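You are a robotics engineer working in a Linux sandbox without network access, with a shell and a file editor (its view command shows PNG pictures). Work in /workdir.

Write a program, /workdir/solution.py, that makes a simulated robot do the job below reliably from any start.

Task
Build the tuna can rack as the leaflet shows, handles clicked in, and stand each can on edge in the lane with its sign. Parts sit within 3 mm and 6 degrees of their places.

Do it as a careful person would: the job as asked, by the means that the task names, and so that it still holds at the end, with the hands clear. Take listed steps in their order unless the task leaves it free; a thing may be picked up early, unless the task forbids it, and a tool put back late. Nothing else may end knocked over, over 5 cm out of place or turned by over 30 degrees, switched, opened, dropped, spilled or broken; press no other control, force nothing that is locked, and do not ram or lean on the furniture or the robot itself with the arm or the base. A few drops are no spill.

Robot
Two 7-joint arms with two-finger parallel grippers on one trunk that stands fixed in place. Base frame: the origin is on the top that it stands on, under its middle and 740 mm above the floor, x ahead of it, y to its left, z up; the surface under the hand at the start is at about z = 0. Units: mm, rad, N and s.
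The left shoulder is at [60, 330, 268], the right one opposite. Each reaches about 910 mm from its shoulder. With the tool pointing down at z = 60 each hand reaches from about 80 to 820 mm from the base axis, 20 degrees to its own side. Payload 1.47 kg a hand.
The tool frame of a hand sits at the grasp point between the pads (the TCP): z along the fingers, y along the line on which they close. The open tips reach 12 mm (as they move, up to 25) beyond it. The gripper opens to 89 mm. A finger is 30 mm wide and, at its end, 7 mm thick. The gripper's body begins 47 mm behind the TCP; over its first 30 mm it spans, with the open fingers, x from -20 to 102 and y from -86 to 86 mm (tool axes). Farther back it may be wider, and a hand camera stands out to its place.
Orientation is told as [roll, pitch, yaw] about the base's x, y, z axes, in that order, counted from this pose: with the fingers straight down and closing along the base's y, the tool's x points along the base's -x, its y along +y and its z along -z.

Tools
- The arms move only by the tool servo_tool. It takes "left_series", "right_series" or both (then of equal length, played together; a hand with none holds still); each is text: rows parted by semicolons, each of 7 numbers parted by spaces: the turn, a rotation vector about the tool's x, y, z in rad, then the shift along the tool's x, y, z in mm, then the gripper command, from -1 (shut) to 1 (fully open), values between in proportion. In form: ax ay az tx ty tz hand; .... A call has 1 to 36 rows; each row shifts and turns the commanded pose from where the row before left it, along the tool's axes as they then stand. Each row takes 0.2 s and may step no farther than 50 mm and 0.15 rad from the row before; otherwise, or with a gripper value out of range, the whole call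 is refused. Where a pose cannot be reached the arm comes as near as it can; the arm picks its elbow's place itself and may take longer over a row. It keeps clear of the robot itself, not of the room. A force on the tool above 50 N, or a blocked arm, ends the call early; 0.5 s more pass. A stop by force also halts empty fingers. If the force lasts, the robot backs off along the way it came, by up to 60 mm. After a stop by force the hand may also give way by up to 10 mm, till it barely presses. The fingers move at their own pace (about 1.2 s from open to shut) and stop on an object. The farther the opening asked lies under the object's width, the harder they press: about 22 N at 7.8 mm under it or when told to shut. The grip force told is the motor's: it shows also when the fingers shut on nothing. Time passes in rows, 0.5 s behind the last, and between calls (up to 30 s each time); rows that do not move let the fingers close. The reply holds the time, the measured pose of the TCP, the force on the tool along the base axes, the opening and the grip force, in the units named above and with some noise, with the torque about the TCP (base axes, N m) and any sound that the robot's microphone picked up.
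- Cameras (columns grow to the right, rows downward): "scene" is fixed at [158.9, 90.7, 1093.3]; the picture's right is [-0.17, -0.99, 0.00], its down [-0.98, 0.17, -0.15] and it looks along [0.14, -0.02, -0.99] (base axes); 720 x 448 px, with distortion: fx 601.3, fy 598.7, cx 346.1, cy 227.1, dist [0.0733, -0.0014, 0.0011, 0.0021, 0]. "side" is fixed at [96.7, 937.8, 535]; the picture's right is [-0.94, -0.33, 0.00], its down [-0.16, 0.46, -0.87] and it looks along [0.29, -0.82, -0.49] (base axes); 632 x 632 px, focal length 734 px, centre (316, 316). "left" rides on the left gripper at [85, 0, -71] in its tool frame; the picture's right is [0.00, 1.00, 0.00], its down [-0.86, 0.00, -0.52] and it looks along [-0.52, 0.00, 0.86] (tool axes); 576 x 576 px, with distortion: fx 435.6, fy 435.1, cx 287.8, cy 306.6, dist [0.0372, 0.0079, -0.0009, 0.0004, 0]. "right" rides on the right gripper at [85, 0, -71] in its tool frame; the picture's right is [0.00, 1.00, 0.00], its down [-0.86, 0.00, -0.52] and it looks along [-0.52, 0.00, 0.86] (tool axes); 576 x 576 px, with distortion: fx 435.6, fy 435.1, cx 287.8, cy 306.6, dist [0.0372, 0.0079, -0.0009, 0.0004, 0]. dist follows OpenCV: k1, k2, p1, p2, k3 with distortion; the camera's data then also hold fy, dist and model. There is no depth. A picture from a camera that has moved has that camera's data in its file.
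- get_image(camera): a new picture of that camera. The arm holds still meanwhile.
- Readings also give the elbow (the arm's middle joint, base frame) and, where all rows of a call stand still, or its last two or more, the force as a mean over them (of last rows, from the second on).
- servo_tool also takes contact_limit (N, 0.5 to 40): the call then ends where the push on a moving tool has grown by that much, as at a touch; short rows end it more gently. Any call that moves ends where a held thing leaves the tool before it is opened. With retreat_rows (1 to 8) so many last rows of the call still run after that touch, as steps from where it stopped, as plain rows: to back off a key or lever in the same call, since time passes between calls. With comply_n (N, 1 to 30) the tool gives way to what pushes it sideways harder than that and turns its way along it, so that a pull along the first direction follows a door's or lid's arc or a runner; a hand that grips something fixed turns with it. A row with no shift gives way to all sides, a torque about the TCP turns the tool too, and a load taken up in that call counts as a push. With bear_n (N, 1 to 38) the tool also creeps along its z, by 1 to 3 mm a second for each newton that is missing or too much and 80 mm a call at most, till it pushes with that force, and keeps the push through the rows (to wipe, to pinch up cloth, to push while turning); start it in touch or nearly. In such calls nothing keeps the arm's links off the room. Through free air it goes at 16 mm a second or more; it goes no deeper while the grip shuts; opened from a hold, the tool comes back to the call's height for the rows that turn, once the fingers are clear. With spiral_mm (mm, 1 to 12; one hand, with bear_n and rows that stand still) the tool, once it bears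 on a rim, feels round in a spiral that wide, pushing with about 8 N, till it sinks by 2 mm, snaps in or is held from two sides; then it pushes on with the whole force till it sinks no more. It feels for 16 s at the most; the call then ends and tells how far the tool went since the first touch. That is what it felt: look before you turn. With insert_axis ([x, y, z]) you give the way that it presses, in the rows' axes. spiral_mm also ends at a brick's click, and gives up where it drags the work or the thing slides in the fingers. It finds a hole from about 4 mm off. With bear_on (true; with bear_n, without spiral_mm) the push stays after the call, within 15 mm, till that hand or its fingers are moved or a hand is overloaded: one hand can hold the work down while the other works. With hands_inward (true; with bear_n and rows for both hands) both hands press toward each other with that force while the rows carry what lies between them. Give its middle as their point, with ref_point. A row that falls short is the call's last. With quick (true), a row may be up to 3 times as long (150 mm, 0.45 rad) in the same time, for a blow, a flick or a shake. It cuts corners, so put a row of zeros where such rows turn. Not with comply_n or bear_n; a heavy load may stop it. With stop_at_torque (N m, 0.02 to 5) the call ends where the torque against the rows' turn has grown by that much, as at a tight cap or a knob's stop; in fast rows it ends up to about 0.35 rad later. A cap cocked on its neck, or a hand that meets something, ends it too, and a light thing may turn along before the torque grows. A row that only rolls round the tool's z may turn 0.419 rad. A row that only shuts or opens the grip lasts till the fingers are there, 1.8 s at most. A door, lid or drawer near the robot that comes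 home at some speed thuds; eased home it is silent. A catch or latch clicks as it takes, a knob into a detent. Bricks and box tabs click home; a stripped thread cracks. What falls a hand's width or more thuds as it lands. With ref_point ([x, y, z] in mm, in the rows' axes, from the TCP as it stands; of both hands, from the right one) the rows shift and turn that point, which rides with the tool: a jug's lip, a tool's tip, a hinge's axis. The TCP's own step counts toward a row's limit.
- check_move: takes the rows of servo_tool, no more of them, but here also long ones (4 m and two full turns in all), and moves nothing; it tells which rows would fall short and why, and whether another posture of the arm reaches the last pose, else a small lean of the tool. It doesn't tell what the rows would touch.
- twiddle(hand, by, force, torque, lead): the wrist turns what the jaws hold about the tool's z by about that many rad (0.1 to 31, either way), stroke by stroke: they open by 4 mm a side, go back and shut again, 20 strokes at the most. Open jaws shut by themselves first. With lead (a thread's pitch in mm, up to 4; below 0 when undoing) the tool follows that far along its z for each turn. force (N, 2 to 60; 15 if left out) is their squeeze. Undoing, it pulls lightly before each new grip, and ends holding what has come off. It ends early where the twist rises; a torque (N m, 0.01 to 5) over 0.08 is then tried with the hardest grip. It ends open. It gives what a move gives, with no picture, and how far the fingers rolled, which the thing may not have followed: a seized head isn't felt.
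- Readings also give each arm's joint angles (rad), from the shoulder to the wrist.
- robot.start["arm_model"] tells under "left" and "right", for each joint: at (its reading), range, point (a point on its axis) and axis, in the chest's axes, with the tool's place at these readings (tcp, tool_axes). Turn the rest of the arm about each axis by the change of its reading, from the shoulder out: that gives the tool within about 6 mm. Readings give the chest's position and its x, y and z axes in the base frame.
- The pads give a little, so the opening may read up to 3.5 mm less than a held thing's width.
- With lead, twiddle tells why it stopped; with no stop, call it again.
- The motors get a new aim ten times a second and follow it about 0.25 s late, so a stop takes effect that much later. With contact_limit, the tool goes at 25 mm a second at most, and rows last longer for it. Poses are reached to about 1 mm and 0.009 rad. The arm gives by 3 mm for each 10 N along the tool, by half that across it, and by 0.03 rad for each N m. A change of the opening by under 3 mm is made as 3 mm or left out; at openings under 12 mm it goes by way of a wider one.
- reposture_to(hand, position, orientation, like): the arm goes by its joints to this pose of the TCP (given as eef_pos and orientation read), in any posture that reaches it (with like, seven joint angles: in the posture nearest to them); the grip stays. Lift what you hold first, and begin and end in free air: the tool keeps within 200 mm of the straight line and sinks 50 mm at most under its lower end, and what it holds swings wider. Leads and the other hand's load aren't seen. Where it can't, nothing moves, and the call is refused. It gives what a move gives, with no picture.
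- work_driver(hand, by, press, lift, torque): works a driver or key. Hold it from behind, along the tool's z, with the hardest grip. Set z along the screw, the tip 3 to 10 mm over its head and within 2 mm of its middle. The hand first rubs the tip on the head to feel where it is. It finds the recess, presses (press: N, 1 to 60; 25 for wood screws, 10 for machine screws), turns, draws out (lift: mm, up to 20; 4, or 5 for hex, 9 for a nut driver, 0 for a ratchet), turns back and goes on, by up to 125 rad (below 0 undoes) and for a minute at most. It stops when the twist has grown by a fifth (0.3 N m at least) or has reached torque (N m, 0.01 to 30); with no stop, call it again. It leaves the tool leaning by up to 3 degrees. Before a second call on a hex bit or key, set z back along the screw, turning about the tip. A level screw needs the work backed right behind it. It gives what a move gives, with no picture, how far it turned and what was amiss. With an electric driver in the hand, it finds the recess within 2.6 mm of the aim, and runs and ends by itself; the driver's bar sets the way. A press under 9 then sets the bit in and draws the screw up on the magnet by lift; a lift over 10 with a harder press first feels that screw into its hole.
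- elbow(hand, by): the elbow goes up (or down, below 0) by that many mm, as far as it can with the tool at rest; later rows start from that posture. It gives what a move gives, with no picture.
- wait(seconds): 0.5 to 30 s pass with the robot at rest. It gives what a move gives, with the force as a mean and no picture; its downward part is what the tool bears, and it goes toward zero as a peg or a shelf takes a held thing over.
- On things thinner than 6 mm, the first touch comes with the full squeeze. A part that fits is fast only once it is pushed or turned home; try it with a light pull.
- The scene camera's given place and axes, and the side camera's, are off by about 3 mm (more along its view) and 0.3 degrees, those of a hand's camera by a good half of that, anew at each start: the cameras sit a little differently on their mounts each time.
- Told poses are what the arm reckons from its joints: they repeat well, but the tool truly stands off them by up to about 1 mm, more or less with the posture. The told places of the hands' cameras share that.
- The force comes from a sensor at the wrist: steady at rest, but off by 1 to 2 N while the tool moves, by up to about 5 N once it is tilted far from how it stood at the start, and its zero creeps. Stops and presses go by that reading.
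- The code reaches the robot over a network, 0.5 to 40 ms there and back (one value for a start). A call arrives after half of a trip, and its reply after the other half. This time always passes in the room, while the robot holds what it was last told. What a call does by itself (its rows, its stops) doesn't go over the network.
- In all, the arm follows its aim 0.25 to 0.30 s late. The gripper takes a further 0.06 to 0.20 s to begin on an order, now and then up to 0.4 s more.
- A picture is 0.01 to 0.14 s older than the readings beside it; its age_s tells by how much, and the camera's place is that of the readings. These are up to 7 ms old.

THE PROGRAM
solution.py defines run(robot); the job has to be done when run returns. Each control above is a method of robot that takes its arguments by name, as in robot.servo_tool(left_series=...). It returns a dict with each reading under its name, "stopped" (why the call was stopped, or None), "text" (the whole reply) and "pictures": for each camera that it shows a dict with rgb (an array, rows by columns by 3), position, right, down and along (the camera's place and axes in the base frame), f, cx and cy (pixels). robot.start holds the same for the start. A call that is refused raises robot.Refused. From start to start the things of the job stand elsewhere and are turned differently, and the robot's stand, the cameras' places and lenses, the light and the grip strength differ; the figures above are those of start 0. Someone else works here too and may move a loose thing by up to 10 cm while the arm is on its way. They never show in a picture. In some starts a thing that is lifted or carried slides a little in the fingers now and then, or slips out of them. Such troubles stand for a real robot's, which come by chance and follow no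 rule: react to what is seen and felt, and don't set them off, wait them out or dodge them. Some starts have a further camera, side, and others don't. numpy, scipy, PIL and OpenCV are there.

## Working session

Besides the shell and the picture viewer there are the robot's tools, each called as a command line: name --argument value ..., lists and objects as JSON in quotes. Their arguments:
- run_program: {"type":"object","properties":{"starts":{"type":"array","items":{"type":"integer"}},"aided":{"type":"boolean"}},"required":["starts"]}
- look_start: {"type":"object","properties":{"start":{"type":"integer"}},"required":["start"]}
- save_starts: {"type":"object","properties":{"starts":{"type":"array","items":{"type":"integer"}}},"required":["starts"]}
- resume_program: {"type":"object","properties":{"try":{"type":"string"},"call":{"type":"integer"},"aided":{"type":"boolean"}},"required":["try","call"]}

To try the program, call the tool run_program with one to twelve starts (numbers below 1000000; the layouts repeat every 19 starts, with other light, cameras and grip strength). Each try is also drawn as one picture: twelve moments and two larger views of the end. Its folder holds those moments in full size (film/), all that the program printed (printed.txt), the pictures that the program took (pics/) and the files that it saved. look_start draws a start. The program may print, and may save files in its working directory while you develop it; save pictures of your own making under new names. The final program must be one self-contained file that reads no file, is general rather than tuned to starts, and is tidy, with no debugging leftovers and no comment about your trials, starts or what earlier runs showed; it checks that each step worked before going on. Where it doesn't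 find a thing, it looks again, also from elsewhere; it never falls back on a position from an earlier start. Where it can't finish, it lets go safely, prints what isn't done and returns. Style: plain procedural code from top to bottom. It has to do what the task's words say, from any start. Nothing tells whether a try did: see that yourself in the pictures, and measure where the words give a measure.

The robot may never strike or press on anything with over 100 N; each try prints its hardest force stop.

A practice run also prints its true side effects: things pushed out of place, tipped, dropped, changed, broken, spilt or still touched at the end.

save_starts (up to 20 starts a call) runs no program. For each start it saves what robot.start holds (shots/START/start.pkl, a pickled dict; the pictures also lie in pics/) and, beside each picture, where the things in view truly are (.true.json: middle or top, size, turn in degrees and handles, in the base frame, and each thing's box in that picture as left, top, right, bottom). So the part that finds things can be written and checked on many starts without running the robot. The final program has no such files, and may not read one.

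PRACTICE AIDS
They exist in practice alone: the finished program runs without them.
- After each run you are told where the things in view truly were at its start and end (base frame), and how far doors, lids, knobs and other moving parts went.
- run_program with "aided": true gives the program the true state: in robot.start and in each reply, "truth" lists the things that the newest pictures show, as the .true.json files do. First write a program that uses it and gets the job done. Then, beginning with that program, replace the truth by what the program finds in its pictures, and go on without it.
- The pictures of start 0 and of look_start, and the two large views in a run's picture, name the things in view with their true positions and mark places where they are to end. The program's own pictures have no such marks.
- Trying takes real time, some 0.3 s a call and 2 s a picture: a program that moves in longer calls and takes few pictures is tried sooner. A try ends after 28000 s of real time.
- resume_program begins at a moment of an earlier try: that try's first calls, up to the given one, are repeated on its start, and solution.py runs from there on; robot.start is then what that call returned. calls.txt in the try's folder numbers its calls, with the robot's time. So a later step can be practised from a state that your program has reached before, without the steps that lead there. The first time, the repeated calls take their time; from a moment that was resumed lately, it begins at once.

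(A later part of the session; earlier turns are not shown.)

run_program --starts '[57,58,59,60,61,62,63,64,65,66,67,68]' --aided true

```text
start 57: the program ran to its end; ended at 1062 s after 677 calls; force stops 1, the hardest at 50 N; side effects: none; picture: runs/024_start57/film.png
truly, at the start (base frame, mm): can rack base middle [302.0, 104.0, 7.0], turned -19.0 degrees; lane panel middle [415.0, 510.0, 30.0], turned 0.0 degrees; lane panel middle [415.0, 465.0, 30.0], turned 0.0 degrees; lane panel middle [415.0, 420.0, 30.0], turned 0.0 degrees; lane panel middle [415.0, 375.0, 30.0], turned 0.0 degrees; cross rail middle [290.0, 430.0, 27.0], turned -90.0 degrees; cross rail middle [245.0, 430.0, 27.0], turned -90.0 degrees; brine sign middle [265.0, -200.0, 28.0], turned -90.0 degrees; brine tuna can middle [456.0, -285.0, 43.0], turned -180.0 degrees; brine tuna can middle [366.0, -115.0, 43.0], turned -180.0 degrees; oil sign middle [265.0, -285.0, 28.0], turned -90.0 degrees; oil tuna can middle [456.0, -115.0, 43.0], turned -180.0 degrees; oil tuna can middle [366.0, -200.0, 43.0], turned -180.0 degrees; chilli sign middle [265.0, -115.0, 28.0], turned -90.0 degrees; chilli tuna can middle [456.0, -200.0, 43.0], turned -180.0 degrees; chilli tuna can middle [366.0, -285.0, 43.0], turned -180.0 degrees
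truly, at the end (base frame, mm): can rack base middle [300.0, 103.0, 7.0], turned -19.0 degrees; lane panel middle [381.0, 86.0, 26.0], turned -109.0 degrees; lane panel middle [330.0, 105.0, 26.0], turned -109.0 degrees; lane panel middle [278.0, 123.0, 26.0], turned -109.0 degrees; lane panel middle [226.0, 142.0, 26.0], turned -109.0 degrees; cross rail middle [279.0, 45.0, 33.0], turned 160.0 degrees; cross rail middle [328.0, 184.0, 33.0], turned 160.0 degrees; brine sign middle [218.0, 36.0, 23.0], turned -20.0 degrees; brine tuna can middle [239.0, 99.0, 47.0], turned -109.0 degrees; brine tuna can middle [261.0, 161.0, 47.0], turned 71.0 degrees; oil sign middle [270.0, 17.0, 23.0], turned 161.0 degrees; oil tuna can middle [293.0, 83.0, 47.0], turned -109.0 degrees; oil tuna can middle [315.0, 147.0, 47.0], turned -109.0 degrees; chilli sign middle [322.0, -1.0, 23.0], turned -19.0 degrees; chilli tuna can middle [369.0, 129.0, 47.0], turned -109.0 degrees; chilli tuna can middle [346.0, 64.0, 47.0], turned -109.0 degrees
lost 2 pick panel t 148.9 [418. 511.  74.] call 96
fallen panel [(414, 466, 30, 0), (414, 511, 30, 0)] call 111
 slide 4 3.2
fallen sign [(371, -436, 59, 87), (349, -494, 9, 88)] call 355
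 grab False
 grab False
 shove (65, 0)
 find_base 8
fallen sign [(439, -269, 50, 91), (471, -287, 21, 2), (435, -669, 8, 102)] call 387
 grab False
 grab False
 grab False
 shove (0, 35)
 find_base 8
fallen sign [(264, -201, 27, 2), (373, -530, 29, 103), (441, -492, 61, 30)] call 425
 grab [-0.  0. 41.]
The rack is built and filled.

start 58: the program ran to its end; ended at 815 s after 578 calls; force stops 0; side effects: none; picture: runs/024_start58/film.png
truly, at the start (base frame, mm): can rack base middle [288.0, 117.0, 7.0], turned -90.0 degrees; lane panel middle [365.0, 510.0, 30.0], turned 0.0 degrees; lane panel middle [365.0, 465.0, 30.0], turned 0.0 degrees; lane panel middle [365.0, 420.0, 30.0], turned 0.0 degrees; lane panel middle [365.0, 375.0, 30.0], turned 0.0 degrees; cross rail middle [240.0, 430.0, 27.0], turned -90.0 degrees; cross rail middle [195.0, 430.0, 27.0], turned -90.0 degrees; brine sign middle [215.0, -200.0, 28.0], turned -90.0 degrees; brine tuna can middle [406.0, -285.0, 43.0], turned 180.0 degrees; brine tuna can middle [316.0, -115.0, 43.0], turned -180.0 degrees; oil sign middle [215.0, -285.0, 28.0], turned -90.0 degrees; oil tuna can middle [406.0, -115.0, 43.0], turned 180.0 degrees; oil tuna can middle [316.0, -200.0, 43.0], turned -180.0 degrees; chilli sign middle [215.0, -115.0, 28.0], turned -90.0 degrees; chilli tuna can middle [406.0, -200.0, 43.0], turned 180.0 degrees; chilli tuna can middle [316.0, -285.0, 43.0], turned -180.0 degrees
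truly, at the end (base frame, mm): can rack base middle [291.0, 119.0, 7.0], turned -91.0 degrees; lane panel middle [302.0, 36.0, 26.0], turned 179.0 degrees; lane panel middle [303.0, 91.0, 26.0], turned -1.0 degrees; lane panel middle [304.0, 201.0, 26.0], turned -1.0 degrees; lane panel middle [303.0, 146.0, 26.0], turned -1.0 degrees; cross rail middle [377.0, 118.0, 33.0], turned 89.0 degrees; cross rail middle [229.0, 120.0, 33.0], turned 89.0 degrees; brine sign middle [202.0, 175.0, 23.0], turned 90.0 degrees; brine tuna can middle [271.0, 176.0, 47.0], turned 179.0 degrees; brine tuna can middle [340.0, 175.0, 47.0], turned 179.0 degrees; oil sign middle [202.0, 120.0, 23.0], turned 89.0 degrees; oil tuna can middle [271.0, 120.0, 47.0], turned 180.0 degrees; oil tuna can middle [339.0, 119.0, 47.0], turned 179.0 degrees; chilli sign middle [201.0, 65.0, 23.0], turned -91.0 degrees; chilli tuna can middle [339.0, 63.0, 47.0], turned 179.0 degrees; chilli tuna can middle [271.0, 63.0, 47.0], turned 180.0 degrees
fallen sign [(356, -461, 27, 101), (214, -199, 36, 3)] call 323
 grab False
 grab [ 0.  0. 41.]
 slide 8 7.8
The rack is built and filled.

start 59: the program ran to its end; ended at 1641 s after 916 calls; force stops 4, the hardest at 66 N; side effects: none; picture: runs/024_start59/film.png
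truly, at the start (base frame, mm): can rack base middle [246.0, 87.0, 7.0], turned -86.0 degrees; lane panel middle [365.0, 510.0, 30.0], turned 0.0 degrees; lane panel middle [365.0, 465.0, 30.0], turned 0.0 degrees; lane panel middle [365.0, 420.0, 30.0], turned 0.0 degrees; lane panel middle [365.0, 375.0, 30.0], turned 0.0 degrees; cross rail middle [240.0, 430.0, 27.0], turned -90.0 degrees; cross rail middle [195.0, 430.0, 27.0], turned -90.0 degrees; brine sign middle [215.0, -200.0, 28.0], turned -90.0 degrees; brine tuna can middle [406.0, -285.0, 43.0], turned 180.0 degrees; brine tuna can middle [316.0, -115.0, 43.0], turned -180.0 degrees; oil sign middle [215.0, -285.0, 28.0], turned -90.0 degrees; oil tuna can middle [406.0, -115.0, 43.0], turned 180.0 degrees; oil tuna can middle [316.0, -200.0, 43.0], turned -180.0 degrees; chilli sign middle [215.0, -115.0, 28.0], turned -90.0 degrees; chilli tuna can middle [406.0, -200.0, 43.0], turned 180.0 degrees; chilli tuna can middle [316.0, -285.0, 43.0], turned -180.0 degrees
truly, at the end (base frame, mm): can rack base middle [248.0, 88.0, 7.0], turned -87.0 degrees; lane panel middle [264.0, 6.0, 26.0], turned -177.0 degrees; lane panel middle [259.0, 116.0, 26.0], turned 3.0 degrees; lane panel middle [262.0, 61.0, 26.0], turned 3.0 degrees; lane panel middle [256.0, 171.0, 26.0], turned 3.0 degrees; cross rail middle [334.0, 93.0, 33.0], turned 93.0 degrees; cross rail middle [186.0, 85.0, 33.0], turned -87.0 degrees; brine sign middle [207.0, -256.0, 28.0], turned -94.0 degrees; brine tuna can middle [414.0, -235.0, 33.0], turned -96.0 degrees; brine tuna can middle [316.0, -128.0, 43.0], turned 180.0 degrees; oil sign middle [215.0, -285.0, 28.0], turned -90.0 degrees; oil tuna can middle [406.0,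 -115.0, 43.0], turned -180.0 degrees; oil tuna can middle [316.0, -200.0, 43.0], turned -180.0 degrees; chilli sign middle [215.0, -115.0, 28.0], turned -90.0 degrees; chilli tuna can middle [405.0, -180.0, 43.0], turned -176.0 degrees; chilli tuna can middle [316.0, -285.0, 43.0], turned -180.0 degrees
 high 5 12.2
fallen sign [(215, -199, 29, 91), (309, -98, 48, 93)] call 373
 grab False
 grab False
 shove (65, 0)
 find_base 8
fallen sign [(414, -320, 24, 86), (336, -439, 58, 65)] call 395
 grab False
 grab False
 shove (0, 35)
 find_base 8
fallen sign [(320, -108, 61, 14)] call 434
 grab False
 shove (0, -45)
 find_base 8
fallen sign [(412, -275, 45, 92), (404, -322, 17, 91), (415, -304, 54, 91)] call 463
 grab False
 grab False
 grab False
 shove (-70, 0)
 find_base 8
fallen sign [(292, -120, 59, 25)] call 502
 grab False
 shove (50, 30)
 find_base 8
fallen sign [] call 539
fallen sign [(391, -233, 40, 44), (321, -471, 33, 32), (310, -458, 45, 57)] call 556
 grab False
 grab False
 grab False
 shove (65, 0)
 find_base 8
fallen sign [(314, -126, 59, 12)] call 605
 grab False
 shove (0, 35)
 find_base 8
fallen sign [(396, -240, 30, 17)] call 634
 grab False
 shove (0, -45)
 find_base 8
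fallen sign [] call 663
fallen sign [(327, -557, 23, 77)] call 680
 grab False
 shove (65, 0)
 find_base 8
fallen sign [] call 712
fallen sign [] call 731
fallen sign [(527, 332, 66, 82), (542, 325, 42, 84), (528, 353, 30, 68)] call 748
 grab False
 grab False
 grab False
 shove (65, 0)
 find_base 8
fallen sign [(542, 335, 42, 92)] call 777
 grab False
 shove (0, 35)
 find_base 8
fallen sign [(305, -128, 71, 89)] call 823
 grab False
 shove (65, 0)
 find_base 8
fallen sign [(364, -424, 65, 81), (396, -236, 32, 24)] call 853
 grab False
 grab False
 shove (0, 35)
 find_base 8
fallen sign [] call 883
Stopped: found no sign to take. Not put in: blue sign, yellow sign, red sign, blue can, blue can, yellow can, yellow can, red can, red can.
lost 8 pick sign t 1634.6 [ 286. -110.  340.] call 890

start 60: the program ran to its end; ended at 1408 s after 894 calls; force stops 0; side effects: none; picture: runs/024_start60/film.png
truly, at the start (base frame, mm): can rack base middle [286.0, 47.0, 7.0], turned -86.0 degrees; lane panel middle [416.0, 458.0, 30.0], turned 2.0 degrees; lane panel middle [417.0, 413.0, 30.0], turned 2.0 degrees; lane panel middle [418.0, 368.0, 30.0], turned 2.0 degrees; lane panel middle [419.0, 323.0, 30.0], turned 2.0 degrees; cross rail middle [293.0, 374.0, 27.0], turned -88.0 degrees; cross rail middle [248.0, 373.0, 27.0], turned -88.0 degrees; brine sign middle [265.0, -250.0, 28.0], turned -90.0 degrees; brine tuna can middle [456.0, -335.0, 43.0], turned -180.0 degrees; brine tuna can middle [366.0, -165.0, 43.0], turned -180.0 degrees; oil sign middle [265.0, -335.0, 28.0], turned -90.0 degrees; oil tuna can middle [456.0, -165.0, 43.0], turned -180.0 degrees; oil tuna can middle [366.0, -250.0, 43.0], turned -180.0 degrees; chilli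 sign middle [265.0, -165.0, 28.0], turned -90.0 degrees; chilli tuna can middle [456.0, -250.0, 43.0], turned -180.0 degrees; chilli tuna can middle [366.0, -335.0, 43.0], turned -180.0 degrees
truly, at the end (base frame, mm): can rack base middle [287.0, 60.0, 7.0], turned -89.0 degrees; lane panel middle [301.0, -23.0, 26.0], turned 1.0 degrees; lane panel middle [300.0, 32.0, 26.0], turned 1.0 degrees; lane panel middle [298.0, 142.0, 26.0], turned 1.0 degrees; lane panel middle [299.0, 88.0, 26.0], turned 1.0 degrees; cross rail middle [226.0, 58.0, 33.0], turned -89.0 degrees; cross rail middle [373.0, 62.0, 33.0], turned 91.0 degrees; brine sign middle [186.0, 113.0, 31.0], turned -89.0 degrees; brine tuna can middle [455.0, -340.0, 43.0], turned 180.0 degrees; brine tuna can middle [366.0, -165.0, 43.0], turned -180.0 degrees; oil sign middle [265.0, -335.0, 28.0], turned -90.0 degrees; oil tuna can middle [456.0, -165.0, 43.0], turned -180.0 degrees; oil tuna can middle [366.0, -250.0, 43.0], turned -180.0 degrees; chilli sign middle [265.0, -163.0, 28.0], turned -90.0 degrees; chilli tuna can middle [456.0, -250.0, 43.0], turned -180.0 degrees; chilli tuna can middle [366.0, -335.0, 43.0], turned -180.0 degrees
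fallen sign [(446, -369, 26, 85)] call 315
 grab False
 shove (65, 0)
 find_base 8
fallen sign [(267, -251, 28, 90), (469, -566, 42, 87)] call 344
 grab False
 grab False
 shove (0, 35)
 find_base 8
fallen sign [] call 376
fallen sign [(468, -330, 34, 9), (449, -370, 45, 83), (456, -349, 62, 82)] call 393
 grab False
 grab False
 grab False
 shove (65, 0)
 find_base 8
fallen sign [] call 440
fallen sign [(265, -217, 26, 92)] call 462
 grab False
 shove (65, 0)
 find_base 8
fallen sign [(264, -244, 26, 92)] call 483
 grab False
 shove (0, 35)
 find_base 8
fallen sign [(264, -241, 26, 91)] call 505
 grab False
 shove (0, -45)
 find_base 8
fallen sign [(264, -240, 26, 91)] call 527
 grab False
 shove (-70, 0)
 find_base 8
fallen sign [(258, -195, 27, 91)] call 549
 grab False
 shove (50, 30)
 find_base 8
 not in 8
 not in 8
 not in 8
 not in 8
 not in 8
Stopped: the sign does not go in. Not put in: blue sign, yellow sign, red sign, blue can, blue can, yellow can, yellow can, red can, red can.
lost 8 put sign t 1396.5 [185. 113.  75.] call 861

start 61: the program ran to its end; ended at 811 s after 560 calls; force stops 0; side effects: none; picture: runs/024_start61/film.png
truly, at the start (base frame, mm): can rack base middle [293.0, 156.0, 7.0], turned 171.0 degrees; lane panel middle [415.0, 560.0, 30.0], turned 0.0 degrees; lane panel middle [415.0, 515.0, 30.0], turned 0.0 degrees; lane panel middle [415.0, 470.0, 30.0], turned 0.0 degrees; lane panel middle [415.0, 425.0, 30.0], turned 0.0 degrees; cross rail middle [290.0, 480.0, 27.0], turned -90.0 degrees; cross rail middle [245.0, 480.0, 27.0], turned -90.0 degrees; brine sign middle [265.0, -141.0, 28.0], turned -90.0 degrees; brine tuna can middle [456.0, -225.0, 43.0], turned -180.0 degrees; brine tuna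 can middle [365.0, -55.0, 43.0], turned -180.0 degrees; oil sign middle [265.0, -226.0, 28.0], turned -90.0 degrees; oil tuna can middle [455.0, -55.0, 43.0], turned -180.0 degrees; oil tuna can middle [366.0, -140.0, 43.0], turned -180.0 degrees; chilli sign middle [264.0, -56.0, 28.0], turned -90.0 degrees; chilli tuna can middle [456.0, -140.0, 43.0], turned -180.0 degrees; chilli tuna can middle [366.0, -225.0, 43.0], turned -180.0 degrees
truly, at the end (base frame, mm): can rack base middle [293.0, 156.0, 7.0], turned 173.0 degrees; lane panel middle [374.0, 133.0, 26.0], turned -97.0 degrees; lane panel middle [210.0, 154.0, 26.0], turned -97.0 degrees; lane panel middle [265.0, 147.0, 26.0], turned -97.0 degrees; lane panel middle [319.0, 140.0, 26.0], turned -97.0 degrees; cross rail middle [282.0, 70.0, 33.0], turned 173.0 degrees; cross rail middle [301.0, 217.0, 33.0], turned 173.0 degrees; brine sign middle [359.0, 238.0, 23.0], turned -7.0 degrees; brine tuna can middle [343.0, 105.0, 47.0], turned -97.0 degrees; brine tuna can middle [352.0, 173.0, 47.0], turned -97.0 degrees; oil sign middle [305.0, 245.0, 23.0], turned -7.0 degrees; oil tuna can middle [296.0, 180.0, 47.0], turned -97.0 degrees; oil tuna can middle [287.0, 112.0, 47.0], turned -97.0 degrees; chilli sign middle [251.0, 252.0, 23.0], turned -7.0 degrees; chilli tuna can middle [241.0, 187.0, 47.0], turned -97.0 degrees; chilli tuna can middle [232.0, 119.0, 47.0], turned -97.0 degrees
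fallen sign [(420, -437, 7, 80), (265, -141, 36, 1), (364, -450, 50, 94)] call 328
 grab False
 grab [ 0.  0. 41.]
 slide 8 8.8
The rack is built and filled.

start 62: the program ran to its end; ended at 2492 s after 1397 calls; force stops 6, the hardest at 60 N; side effects: none; picture: runs/024_start62/film.png
truly, at the start (base frame, mm): can rack base middle [246.0, 101.0, 7.0], turned -89.0 degrees; lane panel middle [365.0, 510.0, 30.0], turned 0.0 degrees; lane panel middle [365.0, 465.0, 30.0], turned 0.0 degrees; lane panel middle [365.0, 420.0, 30.0], turned 0.0 degrees; lane panel middle [365.0, 375.0, 30.0], turned 0.0 degrees; cross rail middle [240.0, 430.0, 27.0], turned -90.0 degrees; cross rail middle [195.0, 430.0, 27.0], turned -90.0 degrees; brine sign middle [215.0, -200.0, 28.0], turned -90.0 degrees; brine tuna can middle [406.0, -285.0, 43.0], turned -180.0 degrees; brine tuna can middle [316.0, -115.0, 43.0], turned -180.0 degrees; oil sign middle [215.0, -285.0, 28.0], turned -90.0 degrees; oil tuna can middle [406.0, -115.0, 43.0], turned -180.0 degrees; oil tuna can middle [316.0, -200.0, 43.0], turned -180.0 degrees; chilli sign middle [215.0, -115.0, 28.0], turned -90.0 degrees; chilli tuna can middle [406.0, -200.0, 43.0], turned -180.0 degrees; chilli tuna can middle [316.0, -285.0, 43.0], turned -180.0 degrees
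truly, at the end (base frame, mm): can rack base middle [250.0, 101.0, 7.0], turned -89.0 degrees; lane panel middle [264.0, 19.0, 26.0], turned 1.0 degrees; lane panel middle [263.0, 74.0, 26.0], turned 1.0 degrees; lane panel middle [260.0, 184.0, 26.0], turned 1.0 degrees; lane panel middle [261.0, 129.0, 26.0], turned 1.0 degrees; cross rail middle [336.0, 103.0, 33.0], turned 92.0 degrees; cross rail middle [188.0, 99.0, 33.0], turned -89.0 degrees; brine sign middle [158.0, 153.0, 23.0], turned 92.0 degrees; brine tuna can middle [650.0, -201.0, 19.0], turned -174.0 degrees; brine tuna can middle [297.0, 159.0, 47.0], turned -178.0 degrees; oil sign middle [160.0, 99.0, 23.0], turned 92.0 degrees; oil tuna can middle [411.0, -115.0, 43.0], turned -180.0 degrees; oil tuna can middle [319.0, -205.0, 43.0], turned 0.0 degrees; chilli sign middle [161.0, 44.0, 23.0], turned -88.0 degrees; chilli tuna can middle [411.0, -200.0, 43.0], turned -180.0 degrees; chilli tuna can middle [321.0, -285.0, 43.0], turned -180.0 degrees
88), (357, -460, 29, 94)] call 403
 grab False
 grab False
 shove (65, 0)
 find_base 8
fallen sign [(396, -285, 68, 45), (397, -281, 36, 96), (426, -296, 6, 86)] call 425
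 grab False
 grab False
 grab False
 shove (0, 35)
 find_base 8
fallen sign [(220, -201, 28, 1), (273, -566, 10, 15), (306, -107, 49, 87)] call 481
lost 8 pick sign t 788.7 [ 220. -201.   91.] call 489
fallen sign [(336, -416, 71, 58), (323, -475, 22, 97), (427, -276, 27, 6)] call 505
fallen sign [(428, -277, 26, 6), (323, -466, 35, 98), (402, -310, 8, 85)] call 529
 grab False
 grab False
 grab False
 shove (65, 0)
 find_base 8
fallen sign [(333, -546, 38, 82), (302, -80, 28, 97)] call 568
 grab False
 grab False
 shove (0, 35)
 find_base 8
fallen sign [(418, -288, 39, 20)] call 600
 grab False
 shove (0, -45)
 find_base 8
fallen sign [(339, -542, 32, 61), (327, -556, 11, 100), (357, -472, 19, 64)] call 629
 grab False
 grab False
 grab False
 shove (-70, 0)
 find_base 8
fallen sign [(416, -292, 37, 8)] call 681
 grab False
 shove (50, 30)
 find_base 8
fallen sign [(221, -200, 29, 90), (334, -481, 64, 94), (343, -473, 19, 74)] call 710
 grab False
 grab False
 grab False
 shove (65, 0)
 find_base 8
fallen sign [(236, -231, 13, 92), (320, -437, 44, 64), (310, -486, 28, 102)] call 750
 grab False
 grab False
 grab False
 shove (0, 35)
 find_base 8
fallen sign [(270, -231, 13, 88), (334, -479, 15, 66), (313, -476, 34, 70)] call 793
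 grab [ 0. 23. 10.]
 handed
fallen can [(344, -453, 65, 6), (373, -415, 101, 7)] call 963
 grab False
 grab False
 shove (65, 0)
 find_base 12
fallen can [] call 1004
fallen can [(540, 5, 58, 0)] call 1021
 grab False
 shove (65, 0)
 find_base 12
fallen can [(530, 198, 70, 1)] call 1052
 grab False
 shove (0, 35)
 find_base 12
fallen can [(312, 165, 97, 4), (347, 148, 103, 1)] call 1080
 grab False
 grab False
 shove (0, -45)
 find_base 12
fallen can [] call 1120
fallen can [(319, -453, 57, 10)] call 1144
 grab False
 shove (65, 0)
 find_base 12
fallen can [] call 1176
fallen can [(624, -263, 42, 9), (416, -492, 53, 8)] call 1193
 grab False
 grab False
 shove (65, 0)
 find_base 12
fallen can [] call 1242
fallen can [(308, 183, 88, 2)] call 1259
 grab False
 shove (65, 0)
 find_base 12
fallen can [(302, 170, 102, 1)] call 1290
 grab False
 shove (0, 35)
 find_base 12
fallen can [] call 1321
fallen can [] call 1340
Stopped: found no can to take. Not put in: blue can, yellow can, yellow can, red can, red can.
lost 12 pick can t 2485.0 [ 287. -110.  340.] call 1347

start 63: the program ran to its end; ended at 3894 s after 2094 calls; force stops 5, the hardest at 66 N; side effects: none; picture: runs/024_start63/film.png
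truly, at the start (base frame, mm): can rack base middle [312.0, 84.0, 7.0], turned -5.0 degrees; lane panel middle [365.0, 500.0, 30.0], turned -2.0 degrees; lane panel middle [364.0, 455.0, 30.0], turned -2.0 degrees; lane panel middle [363.0, 410.0, 30.0], turned -2.0 degrees; lane panel middle [361.0, 365.0, 30.0], turned -2.0 degrees; cross rail middle [238.0, 424.0, 27.0], turned -92.0 degrees; cross rail middle [193.0, 426.0, 27.0], turned -92.0 degrees; brine sign middle [217.0, -202.0, 28.0], turned -91.0 degrees; brine tuna can middle [407.0, -289.0, 43.0], turned 179.0 degrees; brine tuna can middle [319.0, -118.0, 43.0], turned 179.0 degrees; oil sign middle [216.0, -287.0, 28.0], turned -91.0 degrees; oil tuna can middle [409.0, -119.0, 43.0], turned 179.0 degrees; oil tuna can middle [318.0, -203.0, 43.0], turned 179.0 degrees; chilli sign middle [218.0, -117.0, 28.0], turned -91.0 degrees; chilli tuna can middle [408.0, -204.0, 43.0], turned 179.0 degrees; chilli tuna can middle [317.0, -288.0, 43.0], turned 179.0 degrees
truly, at the end (base frame, mm): can rack base middle [311.0, 86.0, 7.0], turned -3.0 degrees; lane panel middle [394.0, 94.0, 26.0], turned -93.0 degrees; lane panel middle [339.0, 97.0, 26.0], turned -93.0 degrees; lane panel middle [229.0, 104.0, 26.0], turned -93.0 degrees; lane panel middle [284.0, 100.0, 26.0], turned -93.0 degrees; cross rail middle [316.0, 173.0, 33.0], turned 177.0 degrees; cross rail middle [308.0, 25.0, 33.0], turned -3.0 degrees; brine sign middle [251.0, 0.0, 23.0], turned 177.0 degrees; brine tuna can middle [254.0, 140.0, 47.0], turned -93.0 degrees; brine tuna can middle [376.0, -54.0, 19.0], turned -31.0 degrees; oil sign middle [306.0, -4.0, 23.0], turned -3.0 degrees; oil tuna can middle [410.0, -152.0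, 43.0], turned 178.0 degrees; oil tuna can middle [317.0, -228.0, 43.0], turned -2.0 degrees; chilli sign middle [361.0, -7.0, 23.0], turned -3.0 degrees; chilli tuna can middle [407.0, -236.0, 43.0], turned 178.0 degrees; chilli tuna can middle [312.0, -318.0, 43.0], turned -2.0 degrees
075
 grab False
 shove (65, 0)
 find_base 12
fallen can [(323, -39, 48, 5)] call 1111
 grab False
 shove (0, 35)
 find_base 12
fallen can [(365, -45, 52, 3)] call 1147
 grab False
 shove (0, -45)
 find_base 12
fallen can [(383, -47, 42, 12), (267, 112, 93, 3)] call 1182
 grab False
 grab False
 shove (-70, 0)
 find_base 12
fallen can [(280, 108, 101, 3), (383, -50, 45, 11)] call 1226
 grab False
 grab False
 shove (50, 30)
 find_base 12
fallen can [(385, -48, 46, 2)] call 1277
 grab False
 shove (65, 0)
 find_base 12
fallen can [(279, 110, 100, 2), (386, -46, 44, 1)] call 1312
 grab False
 grab False
 shove (0, 35)
 find_base 12
fallen can [(386, -50, 38, 2)] call 1355
 grab False
 shove (0, -45)
 find_base 12
fallen can [(255, 90, 68, 1), (386, -47, 44, 2)] call 1389
 grab False
 grab False
 shove (-70, 0)
 find_base 12
fallen can [(259, 126, 90, 1), (383, -55, 74, 2)] call 1432
 grab False
 grab False
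 shove (50, 30)
 find_base 12
fallen can [(387, -45, 43, 12)] call 1481
 grab False
 shove (65, 0)
 find_base 12
fallen can [(297, 91, 100, 1), (378, -49, 56, 1)] call 1514
 grab False
 grab False
 shove (0, 35)
 find_base 12
fallen can [(375, -55, 36, 16)] call 1560
 grab False
 shove (0, -45)
 find_base 12
fallen can [(267, 94, 94, 13), (377, -61, 38, 0)] call 1594
 grab False
 grab False
 shove (-70, 0)
 find_base 12
fallen can [(268, 112, 99, 2), (370, -57, 43, 3)] call 1637
 grab False
 grab False
 shove (50, 30)
 find_base 12
fallen can [(377, -511, 60, 10), (393, -481, 91, 2), (373, -80, 65, 3)] call 1692
 grab False
 grab False
 grab False
 shove (65, 0)
 find_base 12
fallen can [(325, -501, 42, 2)] call 1743
 grab False
 shove (0, 35)
 find_base 12
fallen can [] call 1778
fallen can [(380, -67, 39, 1)] call 1797
 grab False
 shove (65, 0)
 find_base 12
fallen can [(281, 121, 79, 12), (379, -50, 56, 2)] call 1831
 grab False
 grab False
 shove (0, 35)
 find_base 12
fallen can [(376, -58, 36, 1)] call 1874
 grab False
 shove (0, -45)
 find_base 12
fallen can [(273, 114, 91, 13), (363, -50, 47, 6)] call 1909
 grab False
 grab False
 shove (-70, 0)
 find_base 12
fallen can [(336, -59, 39, 9)] call 1952
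 grab False
 shove (50, 30)
 find_base 12
fallen can [] call 1991
fallen can [(368, -457, 59, 7), (375, -420, 94, 8)] call 2010
 grab False
 grab False
 shove (65, 0)
 find_base 12
fallen can [] call 2051
Stopped: found no can to take. Not put in: blue can, yellow can, yellow can, red can, red can.
lost 12 pick can t 3886.8 [ 286. -110.  340.] call 2058

start 64: the program ran to its end; ended at 2507 s after 1060 calls; force stops 0; side effects: none; picture: runs/024_start64/film.png
truly, at the start (base frame, mm): can rack base middle [260.0, 100.0, 7.0], turned -5.0 degrees; lane panel middle [343.0, 503.0, 30.0], turned 3.0 degrees; lane panel middle [346.0, 458.0, 30.0], turned 3.0 degrees; lane panel middle [348.0, 413.0, 30.0], turned 3.0 degrees; lane panel middle [351.0, 368.0, 30.0], turned 3.0 degrees; cross rail middle [223.0, 416.0, 27.0], turned -87.0 degrees; cross rail middle [178.0, 414.0, 27.0], turned -87.0 degrees; brine sign middle [220.0, -188.0, 28.0], turned -90.0 degrees; brine tuna can middle [411.0, -272.0, 43.0], turned -180.0 degrees; brine tuna can middle [321.0, -102.0, 43.0], turned -180.0 degrees; oil sign middle [220.0, -273.0, 28.0], turned -90.0 degrees; oil tuna can middle [411.0, -102.0, 43.0], turned -180.0 degrees; oil tuna can middle [321.0, -187.0, 43.0], turned -180.0 degrees; chilli sign middle [220.0, -103.0, 28.0], turned -90.0 degrees; chilli tuna can middle [411.0, -187.0, 43.0], turned -180.0 degrees; chilli tuna can middle [321.0, -272.0, 43.0], turned -180.0 degrees
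truly, at the end (base frame, mm): can rack base middle [246.0, 99.0, 7.0], turned -4.0 degrees; lane panel middle [550.0, 39.0, 5.0], turned 44.0 degrees; lane panel middle [274.0, 108.0, 26.0], turned -94.0 degrees; lane panel middle [165.0, 117.0, 26.0], turned -94.0 degrees; lane panel middle [220.0, 113.0, 26.0], turned -94.0 degrees; cross rail middle [236.0, 480.0, 27.0], turned -88.0 degrees; cross rail middle [193.0, 417.0, 27.0], turned -88.0 degrees; brine sign middle [213.0, -197.0, 28.0], turned -88.0 degrees; brine tuna can middle [405.0, -275.0, 43.0], turned 2.0 degrees; brine tuna can middle [308.0, -108.0, 43.0], turned 2.0 degrees; oil sign middle [216.0, -282.0, 28.0], turned -88.0 degrees; oil tuna can middle [398.0, -105.0, 43.0], turned 2.0 degrees; oil tuna can middle [311.0, -193.0, 43.0], turned 2.0 degrees; chilli sign middle [209.0, -112.0, 28.0], turned -88.0 degrees; chilli tuna can middle [401.0, -190.0, 43.0], turned 2.0 degrees; chilli tuna can middle [317.0, -278.0, 43.0], turned -178.0 degrees
 slide 1 5.4
 slide 2 4.5
lost 3 put panel t 239.8 [338. 504. 170.] call 167
fallen panel [(338, 477, 20, 65)] call 181
fallen panel [(338, 477, 21, 65)] call 205
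 grab False
 shove (65, 0)
 find_base 3
fallen panel [(391, 480, 20, 65)] call 295
 grab [70. 19. 20.]
lost 3 pick panel t 634.9 [484.  56. 208.] call 335
fallen panel [(273, 108, 55, 80)] call 349
 grab False
 shove (65, 0)
 find_base 3
fallen panel [] call 441
fallen panel [(275, 96, 19, 97), (271, 108, 54, 58)] call 465
 grab False
 grab False
 shove (65, 0)
 find_base 3
fallen panel [] call 612
fallen panel [] call 622
fallen panel [] call 632
fallen panel [(202, 427, 44, 93)] call 649
lost 3 pick panel t 1488.8 [199. 455.  72.] call 698
fallen panel [] call 714
fallen panel [] call 738
fallen panel [(264, 97, 54, 58), (269, 110, 26, 43)] call 748
 grab False
 grab False
 shove (65, 0)
 find_base 3
fallen panel [] call 899
fallen panel [] call 909
fallen panel [] call 919
fallen panel [] call 936
fallen panel [] call 953
fallen panel [(237, 410, 25, 175)] call 970
 grab False
 shove (65, 0)
 find_base 3
fallen panel [] call 992
fallen panel [] call 1009
fallen panel [] call 1028
fallen panel [] call 1047
Stopped: found no panel to take. Not put in: panel, rail, rail, dark handle, dark handle, blue sign, yellow sign, red sign, blue can, blue can, yellow can, yellow can, red can, red can.
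lost 3 pick panel t 2498.0 [302. 506. 340.] call 1054

start 65: the program ran to its end; ended at 1416 s after 741 calls; force stops 0; side effects: none; picture: runs/024_start65/film.png
truly, at the start (base frame, mm): can rack base middle [342.0, 111.0, 7.0], turned -94.0 degrees; lane panel middle [415.0, 510.0, 30.0], turned 0.0 degrees; lane panel middle [415.0, 465.0, 30.0], turned 0.0 degrees; lane panel middle [415.0, 420.0, 30.0], turned 0.0 degrees; lane panel middle [415.0, 375.0, 30.0], turned 0.0 degrees; cross rail middle [290.0, 430.0, 27.0], turned -90.0 degrees; cross rail middle [245.0, 430.0, 27.0], turned -90.0 degrees; brine sign middle [265.0, -200.0, 28.0], turned -90.0 degrees; brine tuna can middle [456.0, -285.0, 43.0], turned -180.0 degrees; brine tuna can middle [366.0, -115.0, 43.0], turned -180.0 degrees; oil sign middle [265.0, -285.0, 28.0], turned -90.0 degrees; oil tuna can middle [456.0, -115.0, 43.0], turned -180.0 degrees; oil tuna can middle [366.0, -200.0, 43.0], turned -180.0 degrees; chilli sign middle [265.0, -115.0, 28.0], turned -90.0 degrees; chilli tuna can middle [456.0, -200.0, 43.0], turned -180.0 degrees; chilli tuna can middle [366.0, -285.0, 43.0], turned -180.0 degrees
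truly, at the end (base frame, mm): can rack base middle [347.0, 112.0, 7.0], turned -94.0 degrees; lane panel middle [354.0, 29.0, 26.0], turned -4.0 degrees; lane panel middle [357.0, 84.0, 26.0], turned -4.0 degrees; lane panel middle [364.0, 193.0, 26.0], turned -4.0 degrees; lane panel middle [361.0, 138.0, 26.0], turned -4.0 degrees; cross rail middle [433.0, 106.0, 33.0], turned -94.0 degrees; cross rail middle [285.0, 116.0, 33.0], turned -94.0 degrees; brine sign middle [268.0, -200.0, 28.0], turned -90.0 degrees; brine tuna can middle [454.0, -256.0, 43.0], turned -151.0 degrees; brine tuna can middle [366.0, -114.0, 43.0], turned 180.0 degrees; oil sign middle [267.0, -285.0, 28.0], turned -90.0 degrees; oil tuna can middle [457.0, -115.0, 43.0], turned -180.0 degrees; oil tuna can middle [366.0, -203.0, 43.0], turned 0.0 degrees; chilli sign middle [267.0, -115.0, 28.0], turned -90.0 degrees; chilli tuna can middle [456.0, -199.0, 43.0], turned 2.0 degrees; chilli tuna can middle [367.0, -285.0, 43.0], turned -180.0 degrees
fallen sign [(365, -476, 29, 68)] call 302
 grab False
 shove (65, 0)
 find_base 8
fallen sign [(354, -500, 29, 84), (461, -301, 36, 4)] call 334
 grab False
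 grab False
 shove (0, 35)
 find_base 8
fallen sign [(452, -293, 62, 99), (461, -301, 36, 5)] call 374
 grab False
 grab False
 shove (0, -45)
 find_base 8
fallen sign [(266, -201, 28, 91), (346, -96, 39, 103), (394, -495, 5, 85)] call 404
 grab False
 grab False
 grab False
 shove (-70, 0)
 find_base 8
fallen sign [(461, -323, 35, 50)] call 443
 grab False
 shove (50, 30)
 find_base 8
fallen sign [(268, -200, 29, 91), (458, -294, 32, 39)] call 482
 grab False
 grab False
 shove (65, 0)
 find_base 8
fallen sign [(336, -457, 46, 94)] call 511
 grab False
 shove (0, 35)
 find_base 8
fallen sign [(357, -498, 20, 109)] call 533
 grab False
 shove (0, -45)
 find_base 8
fallen sign [] call 565
fallen sign [(334, -465, 5, 103), (324, -451, 25, 94)] call 582
 grab False
 grab False
 shove (65, 0)
 find_base 8
fallen sign [] call 615
fallen sign [(268, -201, 29, 92), (314, -555, 23, 7), (362, -508, 25, 85)] call 632
 grab False
 grab False
 grab False
 shove (65, 0)
 find_base 8
fallen sign [] call 673
fallen sign [] call 692
fallen sign [] call 709
fallen sign [] call 728
Stopped: found no sign to take. Not put in: blue sign, yellow sign, red sign, blue can, blue can, yellow can, yellow can, red can, red can.
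lost 8 pick sign t 1409.4 [ 287. -110.  340.] call 735

start 66: the program ran to its end; ended at 3313 s after 1770 calls; force stops 0; side effects: none; picture: runs/024_start66/film.png
truly, at the start (base frame, mm): can rack base middle [335.0, 152.0, 7.0], turned -90.0 degrees; lane panel middle [415.0, 560.0, 30.0], turned 0.0 degrees; lane panel middle [415.0, 515.0, 30.0], turned 0.0 degrees; lane panel middle [415.0, 470.0, 30.0], turned 0.0 degrees; lane panel middle [415.0, 425.0, 30.0], turned 0.0 degrees; cross rail middle [290.0, 480.0, 27.0], turned -90.0 degrees; cross rail middle [245.0, 480.0, 27.0], turned -90.0 degrees; brine sign middle [252.0, -135.0, 28.0], turned -94.0 degrees; brine tuna can middle [437.0, -231.0, 43.0], turned 176.0 degrees; brine tuna can middle [358.0, -56.0, 43.0], turned 176.0 degrees; oil sign middle [246.0, -219.0, 28.0], turned -94.0 degrees; oil tuna can middle [448.0, -62.0, 43.0], turned 176.0 degrees; oil tuna can middle [352.0, -141.0, 43.0], turned 176.0 degrees; chilli sign middle [257.0, -50.0, 28.0], turned -94.0 degrees; chilli tuna can middle [442.0, -146.0, 43.0], turned 176.0 degrees; chilli tuna can middle [347.0, -226.0, 43.0], turned 176.0 degrees
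truly, at the end (base frame, mm): can rack base middle [426.0, 172.0, 7.0], turned -76.0 degrees; lane panel middle [418.0, 256.0, 26.0], turned -166.0 degrees; lane panel middle [458.0, 95.0, 26.0], turned 14.0 degrees; lane panel middle [444.0, 149.0, 26.0], turned 14.0 degrees; lane panel middle [431.0, 202.0, 26.0], turned 14.0 degrees; cross rail middle [510.0, 193.0, 33.0], turned -76.0 degrees; cross rail middle [366.0, 158.0, 33.0], turned -76.0 degrees; brine sign middle [326.0, 204.0, 23.0], turned -76.0 degrees; brine tuna can middle [708.0, -320.0, 33.0], turned 32.0 degrees; brine tuna can middle [460.0, 239.0, 47.0], turned -166.0 degrees; oil sign middle [339.0, 151.0, 23.0], turned 104.0 degrees; oil tuna can middle [436.0, -174.0, 36.0], turned 82.0 degrees; oil tuna can middle [342.0, -148.0, 43.0], turned 170.0 degrees; chilli sign middle [352.0, 98.0, 23.0], turned 104.0 degrees; chilli tuna can middle [420.0, -227.0, 43.0], turned 170.0 degrees; chilli tuna can middle [327.0, -231.0, 43.0], turned -9.0 degrees
)] call 808
 grab False
 grab False
 grab False
 shove (0, 35)
 find_base 10
fallen sign [(304, 97, 20, 92)] call 838
 grab False
 shove (0, -45)
 find_base 10
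fallen sign [(306, 81, 18, 89)] call 868
 grab False
 shove (-70, 0)
 find_base 10
fallen sign [(428, 216, 59, 86)] call 898
 grab False
 shove (50, 30)
 find_base 10
fallen sign [(410, 185, 56, 88), (401, 237, 57, 89), (279, 76, 7, 73)] call 938
 grab False
 grab False
 grab False
 shove (65, 0)
 find_base 10
fallen sign [(293, 78, 14, 97)] call 970
 grab False
 shove (0, 35)
 find_base 10
fallen sign [(269, 76, 2, 93), (440, 189, 35, 86), (413, 216, 55, 89)] call 1002
 grab False
 grab False
 grab False
 shove (0, -45)
 find_base 10
fallen sign [(438, 196, 55, 89), (301, 82, 3, 92), (418, 230, 62, 90)] call 1034
 grab False
 grab False
 grab False
 shove (-70, 0)
 find_base 10
fallen sign [(302, 80, 3, 93), (586, 66, 43, 30)] call 1066
 grab False
 grab False
 shove (50, 30)
 find_base 10
fallen sign [] call 1107
fallen sign [(327, 78, 20, 93), (317, 100, 6, 76)] call 1124
 grab False
 grab False
 shove (65, 0)
 find_base 10
fallen sign [(318, 97, 3, 93), (451, 260, 50, 85), (447, 231, 61, 86)] call 1168
 grab False
 grab False
 grab False
 shove (0, 35)
 find_base 10
fallen sign [(283, 90, 2, 89), (463, 259, 41, 92)] call 1200
 grab [ 0. 24. 10.]
 handed
fallen can [(380, -406, 81, 7)] call 1322
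 grab False
 shove (65, 0)
 find_base 12
fallen can [] call 1353
fallen can [(413, -265, 56, 0)] call 1379
 grab False
 shove (65, 0)
 find_base 12
fallen can [(452, -474, 65, 8), (368, -441, 60, 9)] call 1408
 grab False
 grab False
 shove (0, 35)
 find_base 12
fallen can [] call 1450
fallen can [(340, -440, 44, 15), (353, -387, 88, 14)] call 1467
 grab False
 grab False
 shove (65, 0)
 find_base 12
fallen can [] call 1508
fallen can [(375, -445, 52, 1), (434, -472, 57, 3)] call 1525
 grab False
 grab False
 shove (65, 0)
 find_base 12
fallen can [(373, -444, 40, 3)] call 1567
 grab False
 shove (0, 35)
 find_base 12
fallen can [] call 1599
fallen can [(461, 218, 90, 7)] call 1618
 grab False
 shove (65, 0)
 find_base 12
fallen can [] call 1649
fallen can [(444, 220, 99, 10)] call 1666
 grab False
 shove (65, 0)
 find_base 12
fallen can [] call 1697
fallen can [(379, -408, 80, 14)] call 1716
 grab False
 shove (65, 0)
 find_base 12
fallen can [] call 1747
Stopped: found no can to take. Not put in: blue can, yellow can, yellow can, red can, red can.
lost 12 pick can t 3306.1 [ 287. -110.  340.] call 1754

start 67: the program ran to its end; ended at 1081 s after 796 calls; force stops 0; side effects: none; picture: runs/024_start67/film.png
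truly, at the start (base frame, mm): can rack base middle [257.0, 49.0, 7.0], turned 160.0 degrees; lane panel middle [370.0, 460.0, 30.0], turned -1.0 degrees; lane panel middle [370.0, 415.0, 30.0], turned -1.0 degrees; lane panel middle [369.0, 370.0, 30.0], turned -1.0 degrees; lane panel middle [369.0, 325.0, 30.0], turned -1.0 degrees; cross rail middle [244.0, 381.0, 27.0], turned -91.0 degrees; cross rail middle [199.0, 382.0, 27.0], turned -91.0 degrees; brine sign middle [215.0, -250.0, 28.0], turned -90.0 degrees; brine tuna can middle [406.0, -335.0, 43.0], turned -180.0 degrees; brine tuna can middle [316.0, -165.0, 43.0], turned -180.0 degrees; oil sign middle [215.0, -335.0, 28.0], turned -90.0 degrees; oil tuna can middle [406.0, -165.0, 43.0], turned -180.0 degrees; oil tuna can middle [316.0, -250.0, 43.0], turned -180.0 degrees; chilli sign middle [215.0, -165.0, 28.0], turned -90.0 degrees; chilli tuna can middle [406.0, -250.0, 43.0], turned -180.0 degrees; chilli tuna can middle [316.0, -335.0, 43.0], turned -180.0 degrees
truly, at the end (base frame, mm): can rack base middle [257.0, 48.0, 7.0], turned 161.0 degrees; lane panel middle [175.0, 64.0, 26.0], turned -109.0 degrees; lane panel middle [279.0, 27.0, 26.0], turned -109.0 degrees; lane panel middle [330.0, 9.0, 26.0], turned -109.0 degrees; lane panel middle [227.0, 45.0, 26.0], turned -109.0 degrees; cross rail middle [229.0, -34.0, 33.0], turned -19.0 degrees; cross rail middle [277.0, 106.0, 33.0], turned 161.0 degrees; brine sign middle [338.0, 115.0, 23.0], turned 161.0 degrees; brine tuna can middle [318.0, 53.0, 47.0], turned -109.0 degrees; brine tuna can middle [293.0, -16.0, 47.0], turned 71.0 degrees; oil sign middle [286.0, 133.0, 23.0], turned 161.0 degrees; oil tuna can middle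 [243.0, 6.0, 47.0], turned -109.0 degrees; oil tuna can middle [265.0, 71.0, 47.0], turned -109.0 degrees; chilli sign middle [234.0, 151.0, 23.0], turned -19.0 degrees; chilli tuna can middle [212.0, 90.0, 47.0], turned -109.0 degrees; chilli tuna can middle [189.0, 25.0, 47.0], turned -109.0 degrees
fallen sign [(342, -497, 52, 58)] call 316
 grab False
 shove (65, 0)
 find_base 8
fallen sign [(404, -308, 63, 96)] call 348
 grab False
 shove (0, 35)
 find_base 8
fallen sign [(214, -250, 27, 1), (302, -561, 39, 102)] call 369
 grab [ 0.  0. 41.]
fallen sign [(215, -335, 28, 1)] call 472
 grab [ 0. -0. 41.]
 find_base 16
The rack is built and filled.

start 68: the program ran to its end; ended at 3663 s after 1929 calls; force stops 2, the hardest at 50 N; side effects: none; picture: runs/024_start68/film.png
truly, at the start (base frame, mm): can rack base middle [285.0, 100.0, 7.0], turned -90.0 degrees; lane panel middle [361.0, 496.0, 30.0], turned 1.0 degrees; lane panel middle [361.0, 451.0, 30.0], turned 1.0 degrees; lane panel middle [362.0, 406.0, 30.0], turned 1.0 degrees; lane panel middle [363.0, 361.0, 30.0], turned 1.0 degrees; cross rail middle [237.0, 414.0, 27.0], turned -89.0 degrees; cross rail middle [192.0, 413.0, 27.0], turned -89.0 degrees; brine sign middle [215.0, -201.0, 28.0], turned -88.0 degrees; brine tuna can middle [409.0, -280.0, 43.0], turned -178.0 degrees; brine tuna can middle [314.0, -113.0, 43.0], turned -178.0 degrees; oil sign middle [218.0, -286.0, 28.0], turned -88.0 degrees; oil tuna can middle [404.0, -110.0, 43.0], turned -178.0 degrees; oil tuna can middle [316.0, -197.0, 43.0], turned -178.0 degrees; chilli sign middle [213.0, -116.0, 28.0], turned -88.0 degrees; chilli tuna can middle [406.0, -195.0, 43.0], turned -178.0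 degrees; chilli tuna can middle [319.0, -282.0, 43.0], turned -178.0 degrees
truly, at the end (base frame, mm): can rack base middle [287.0, 102.0, 7.0], turned -90.0 degrees; lane panel middle [299.0, 19.0, 26.0], turned 0.0 degrees; lane panel middle [300.0, 129.0, 26.0], turned 0.0 degrees; lane panel middle [300.0, 184.0, 26.0], turned -1.0 degrees; lane panel middle [299.0, 74.0, 26.0], turned -1.0 degrees; cross rail middle [225.0, 102.0, 33.0], turned 90.0 degrees; cross rail middle [373.0, 101.0, 33.0], turned 90.0 degrees; brine sign middle [198.0, 157.0, 23.0], turned 89.0 degrees; brine tuna can middle [420.0, -378.0, 19.0], turned 59.0 degrees; brine tuna can middle [335.0, 158.0, 47.0], turned 180.0 degrees; oil sign middle [197.0, 102.0, 23.0], turned 90.0 degrees; oil tuna can middle [404.0, -110.0, 43.0], turned -178.0 degrees; oil tuna can middle [315.0, -203.0, 43.0], turned -1.0 degrees; chilli sign middle [197.0, 48.0, 23.0], turned -91.0 degrees; chilli tuna can middle [406.0, -195.0, 43.0], turned -178.0 degrees; chilli tuna can middle [318.0, -281.0, 43.0], turned 5.0 degrees
b False
 shove (65, 0)
 find_base 8
fallen sign [(294, -549, 30, 98), (377, -320, 43, 95)] call 841
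 grab False
 grab False
 shove (0, 35)
 find_base 8
fallen sign [] call 883
fallen sign [(322, -107, 70, 61), (360, -525, 32, 70), (433, -475, 68, 94)] call 900
 grab False
 grab False
 grab False
 shove (65, 0)
 find_base 8
fallen sign [(217, -194, 29, 92), (510, -71, 36, 35), (350, -319, 56, 54)] call 942
 grab False
 grab False
 grab False
 shove (0, 35)
 find_base 8
fallen sign [(344, -321, 60, 48), (357, -370, 18, 94), (352, -343, 25, 104)] call 981
 grab False
 grab False
 grab False
 shove (0, -45)
 find_base 8
fallen sign [(286, -547, 19, 108), (311, -528, 52, 86), (338, -470, 14, 92)] call 1021
 grab False
 grab False
 grab False
 shove (-70, 0)
 find_base 8
fallen sign [(345, -570, 33, 82)] call 1075
 grab False
 shove (50, 30)
 find_base 8
fallen can [(313, -163, 55, 0)] call 1236
 grab False
 shove (65, 0)
 find_base 11
fallen can [(340, -155, 58, 12)] call 1265
 grab [ 0. -0. 68.]
fallen can [(354, -455, 64, 10)] call 1306
 grab False
 shove (65, 0)
 find_base 12
fallen can [] call 1338
fallen can [(354, -335, 49, 8), (343, -295, 96, 5)] call 1355
 grab False
 grab False
 shove (65, 0)
 find_base 12
fallen can [(281, -550, 47, 10)] call 1397
 grab False
 shove (0, 35)
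 find_base 12
fallen can [(414, -350, 44, 13)] call 1429
 grab False
 shove (0, -45)
 find_base 12
fallen can [(355, -546, 68, 7)] call 1461
 grab False
 shove (-70, 0)
 find_base 12
fallen can [(415, -345, 49, 8)] call 1492
 grab False
 shove (50, 30)
 find_base 12
fallen can [(409, -361, 42, 19), (328, -408, 104, 8)] call 1531
 grab False
 grab False
 shove (65, 0)
 find_base 12
fallen can [(352, -553, 64, 14), (257, -509, 59, 5)] call 1572
 grab False
 grab False
 shove (0, 35)
 find_base 12
fallen can [] call 1614
fallen can [(391, -508, 60, 7), (332, -474, 91, 9), (415, -371, 36, 2)] call 1636
 grab False
 grab False
 grab False
 shove (65, 0)
 find_base 12
fallen can [] call 1688
fallen can [] call 1707
fallen can [(331, 188, 78, 4)] call 1724
 grab False
 shove (65, 0)
 find_base 12
fallen can [] call 1756
fallen can [(361, -442, 86, 12), (417, -372, 44, 11)] call 1775
 grab False
 grab False
 shove (65, 0)
 find_base 12
fallen can [(301, -608, 41, 1)] call 1816
 grab False
 shove (0, 35)
 find_base 12
fallen can [] call 1850
Stopped: found no can to take. Not put in: blue can, yellow can, yellow can, red can, red can.
lost 12 pick can t 3656.8 [ 286. -110.  340.] call 1857
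```

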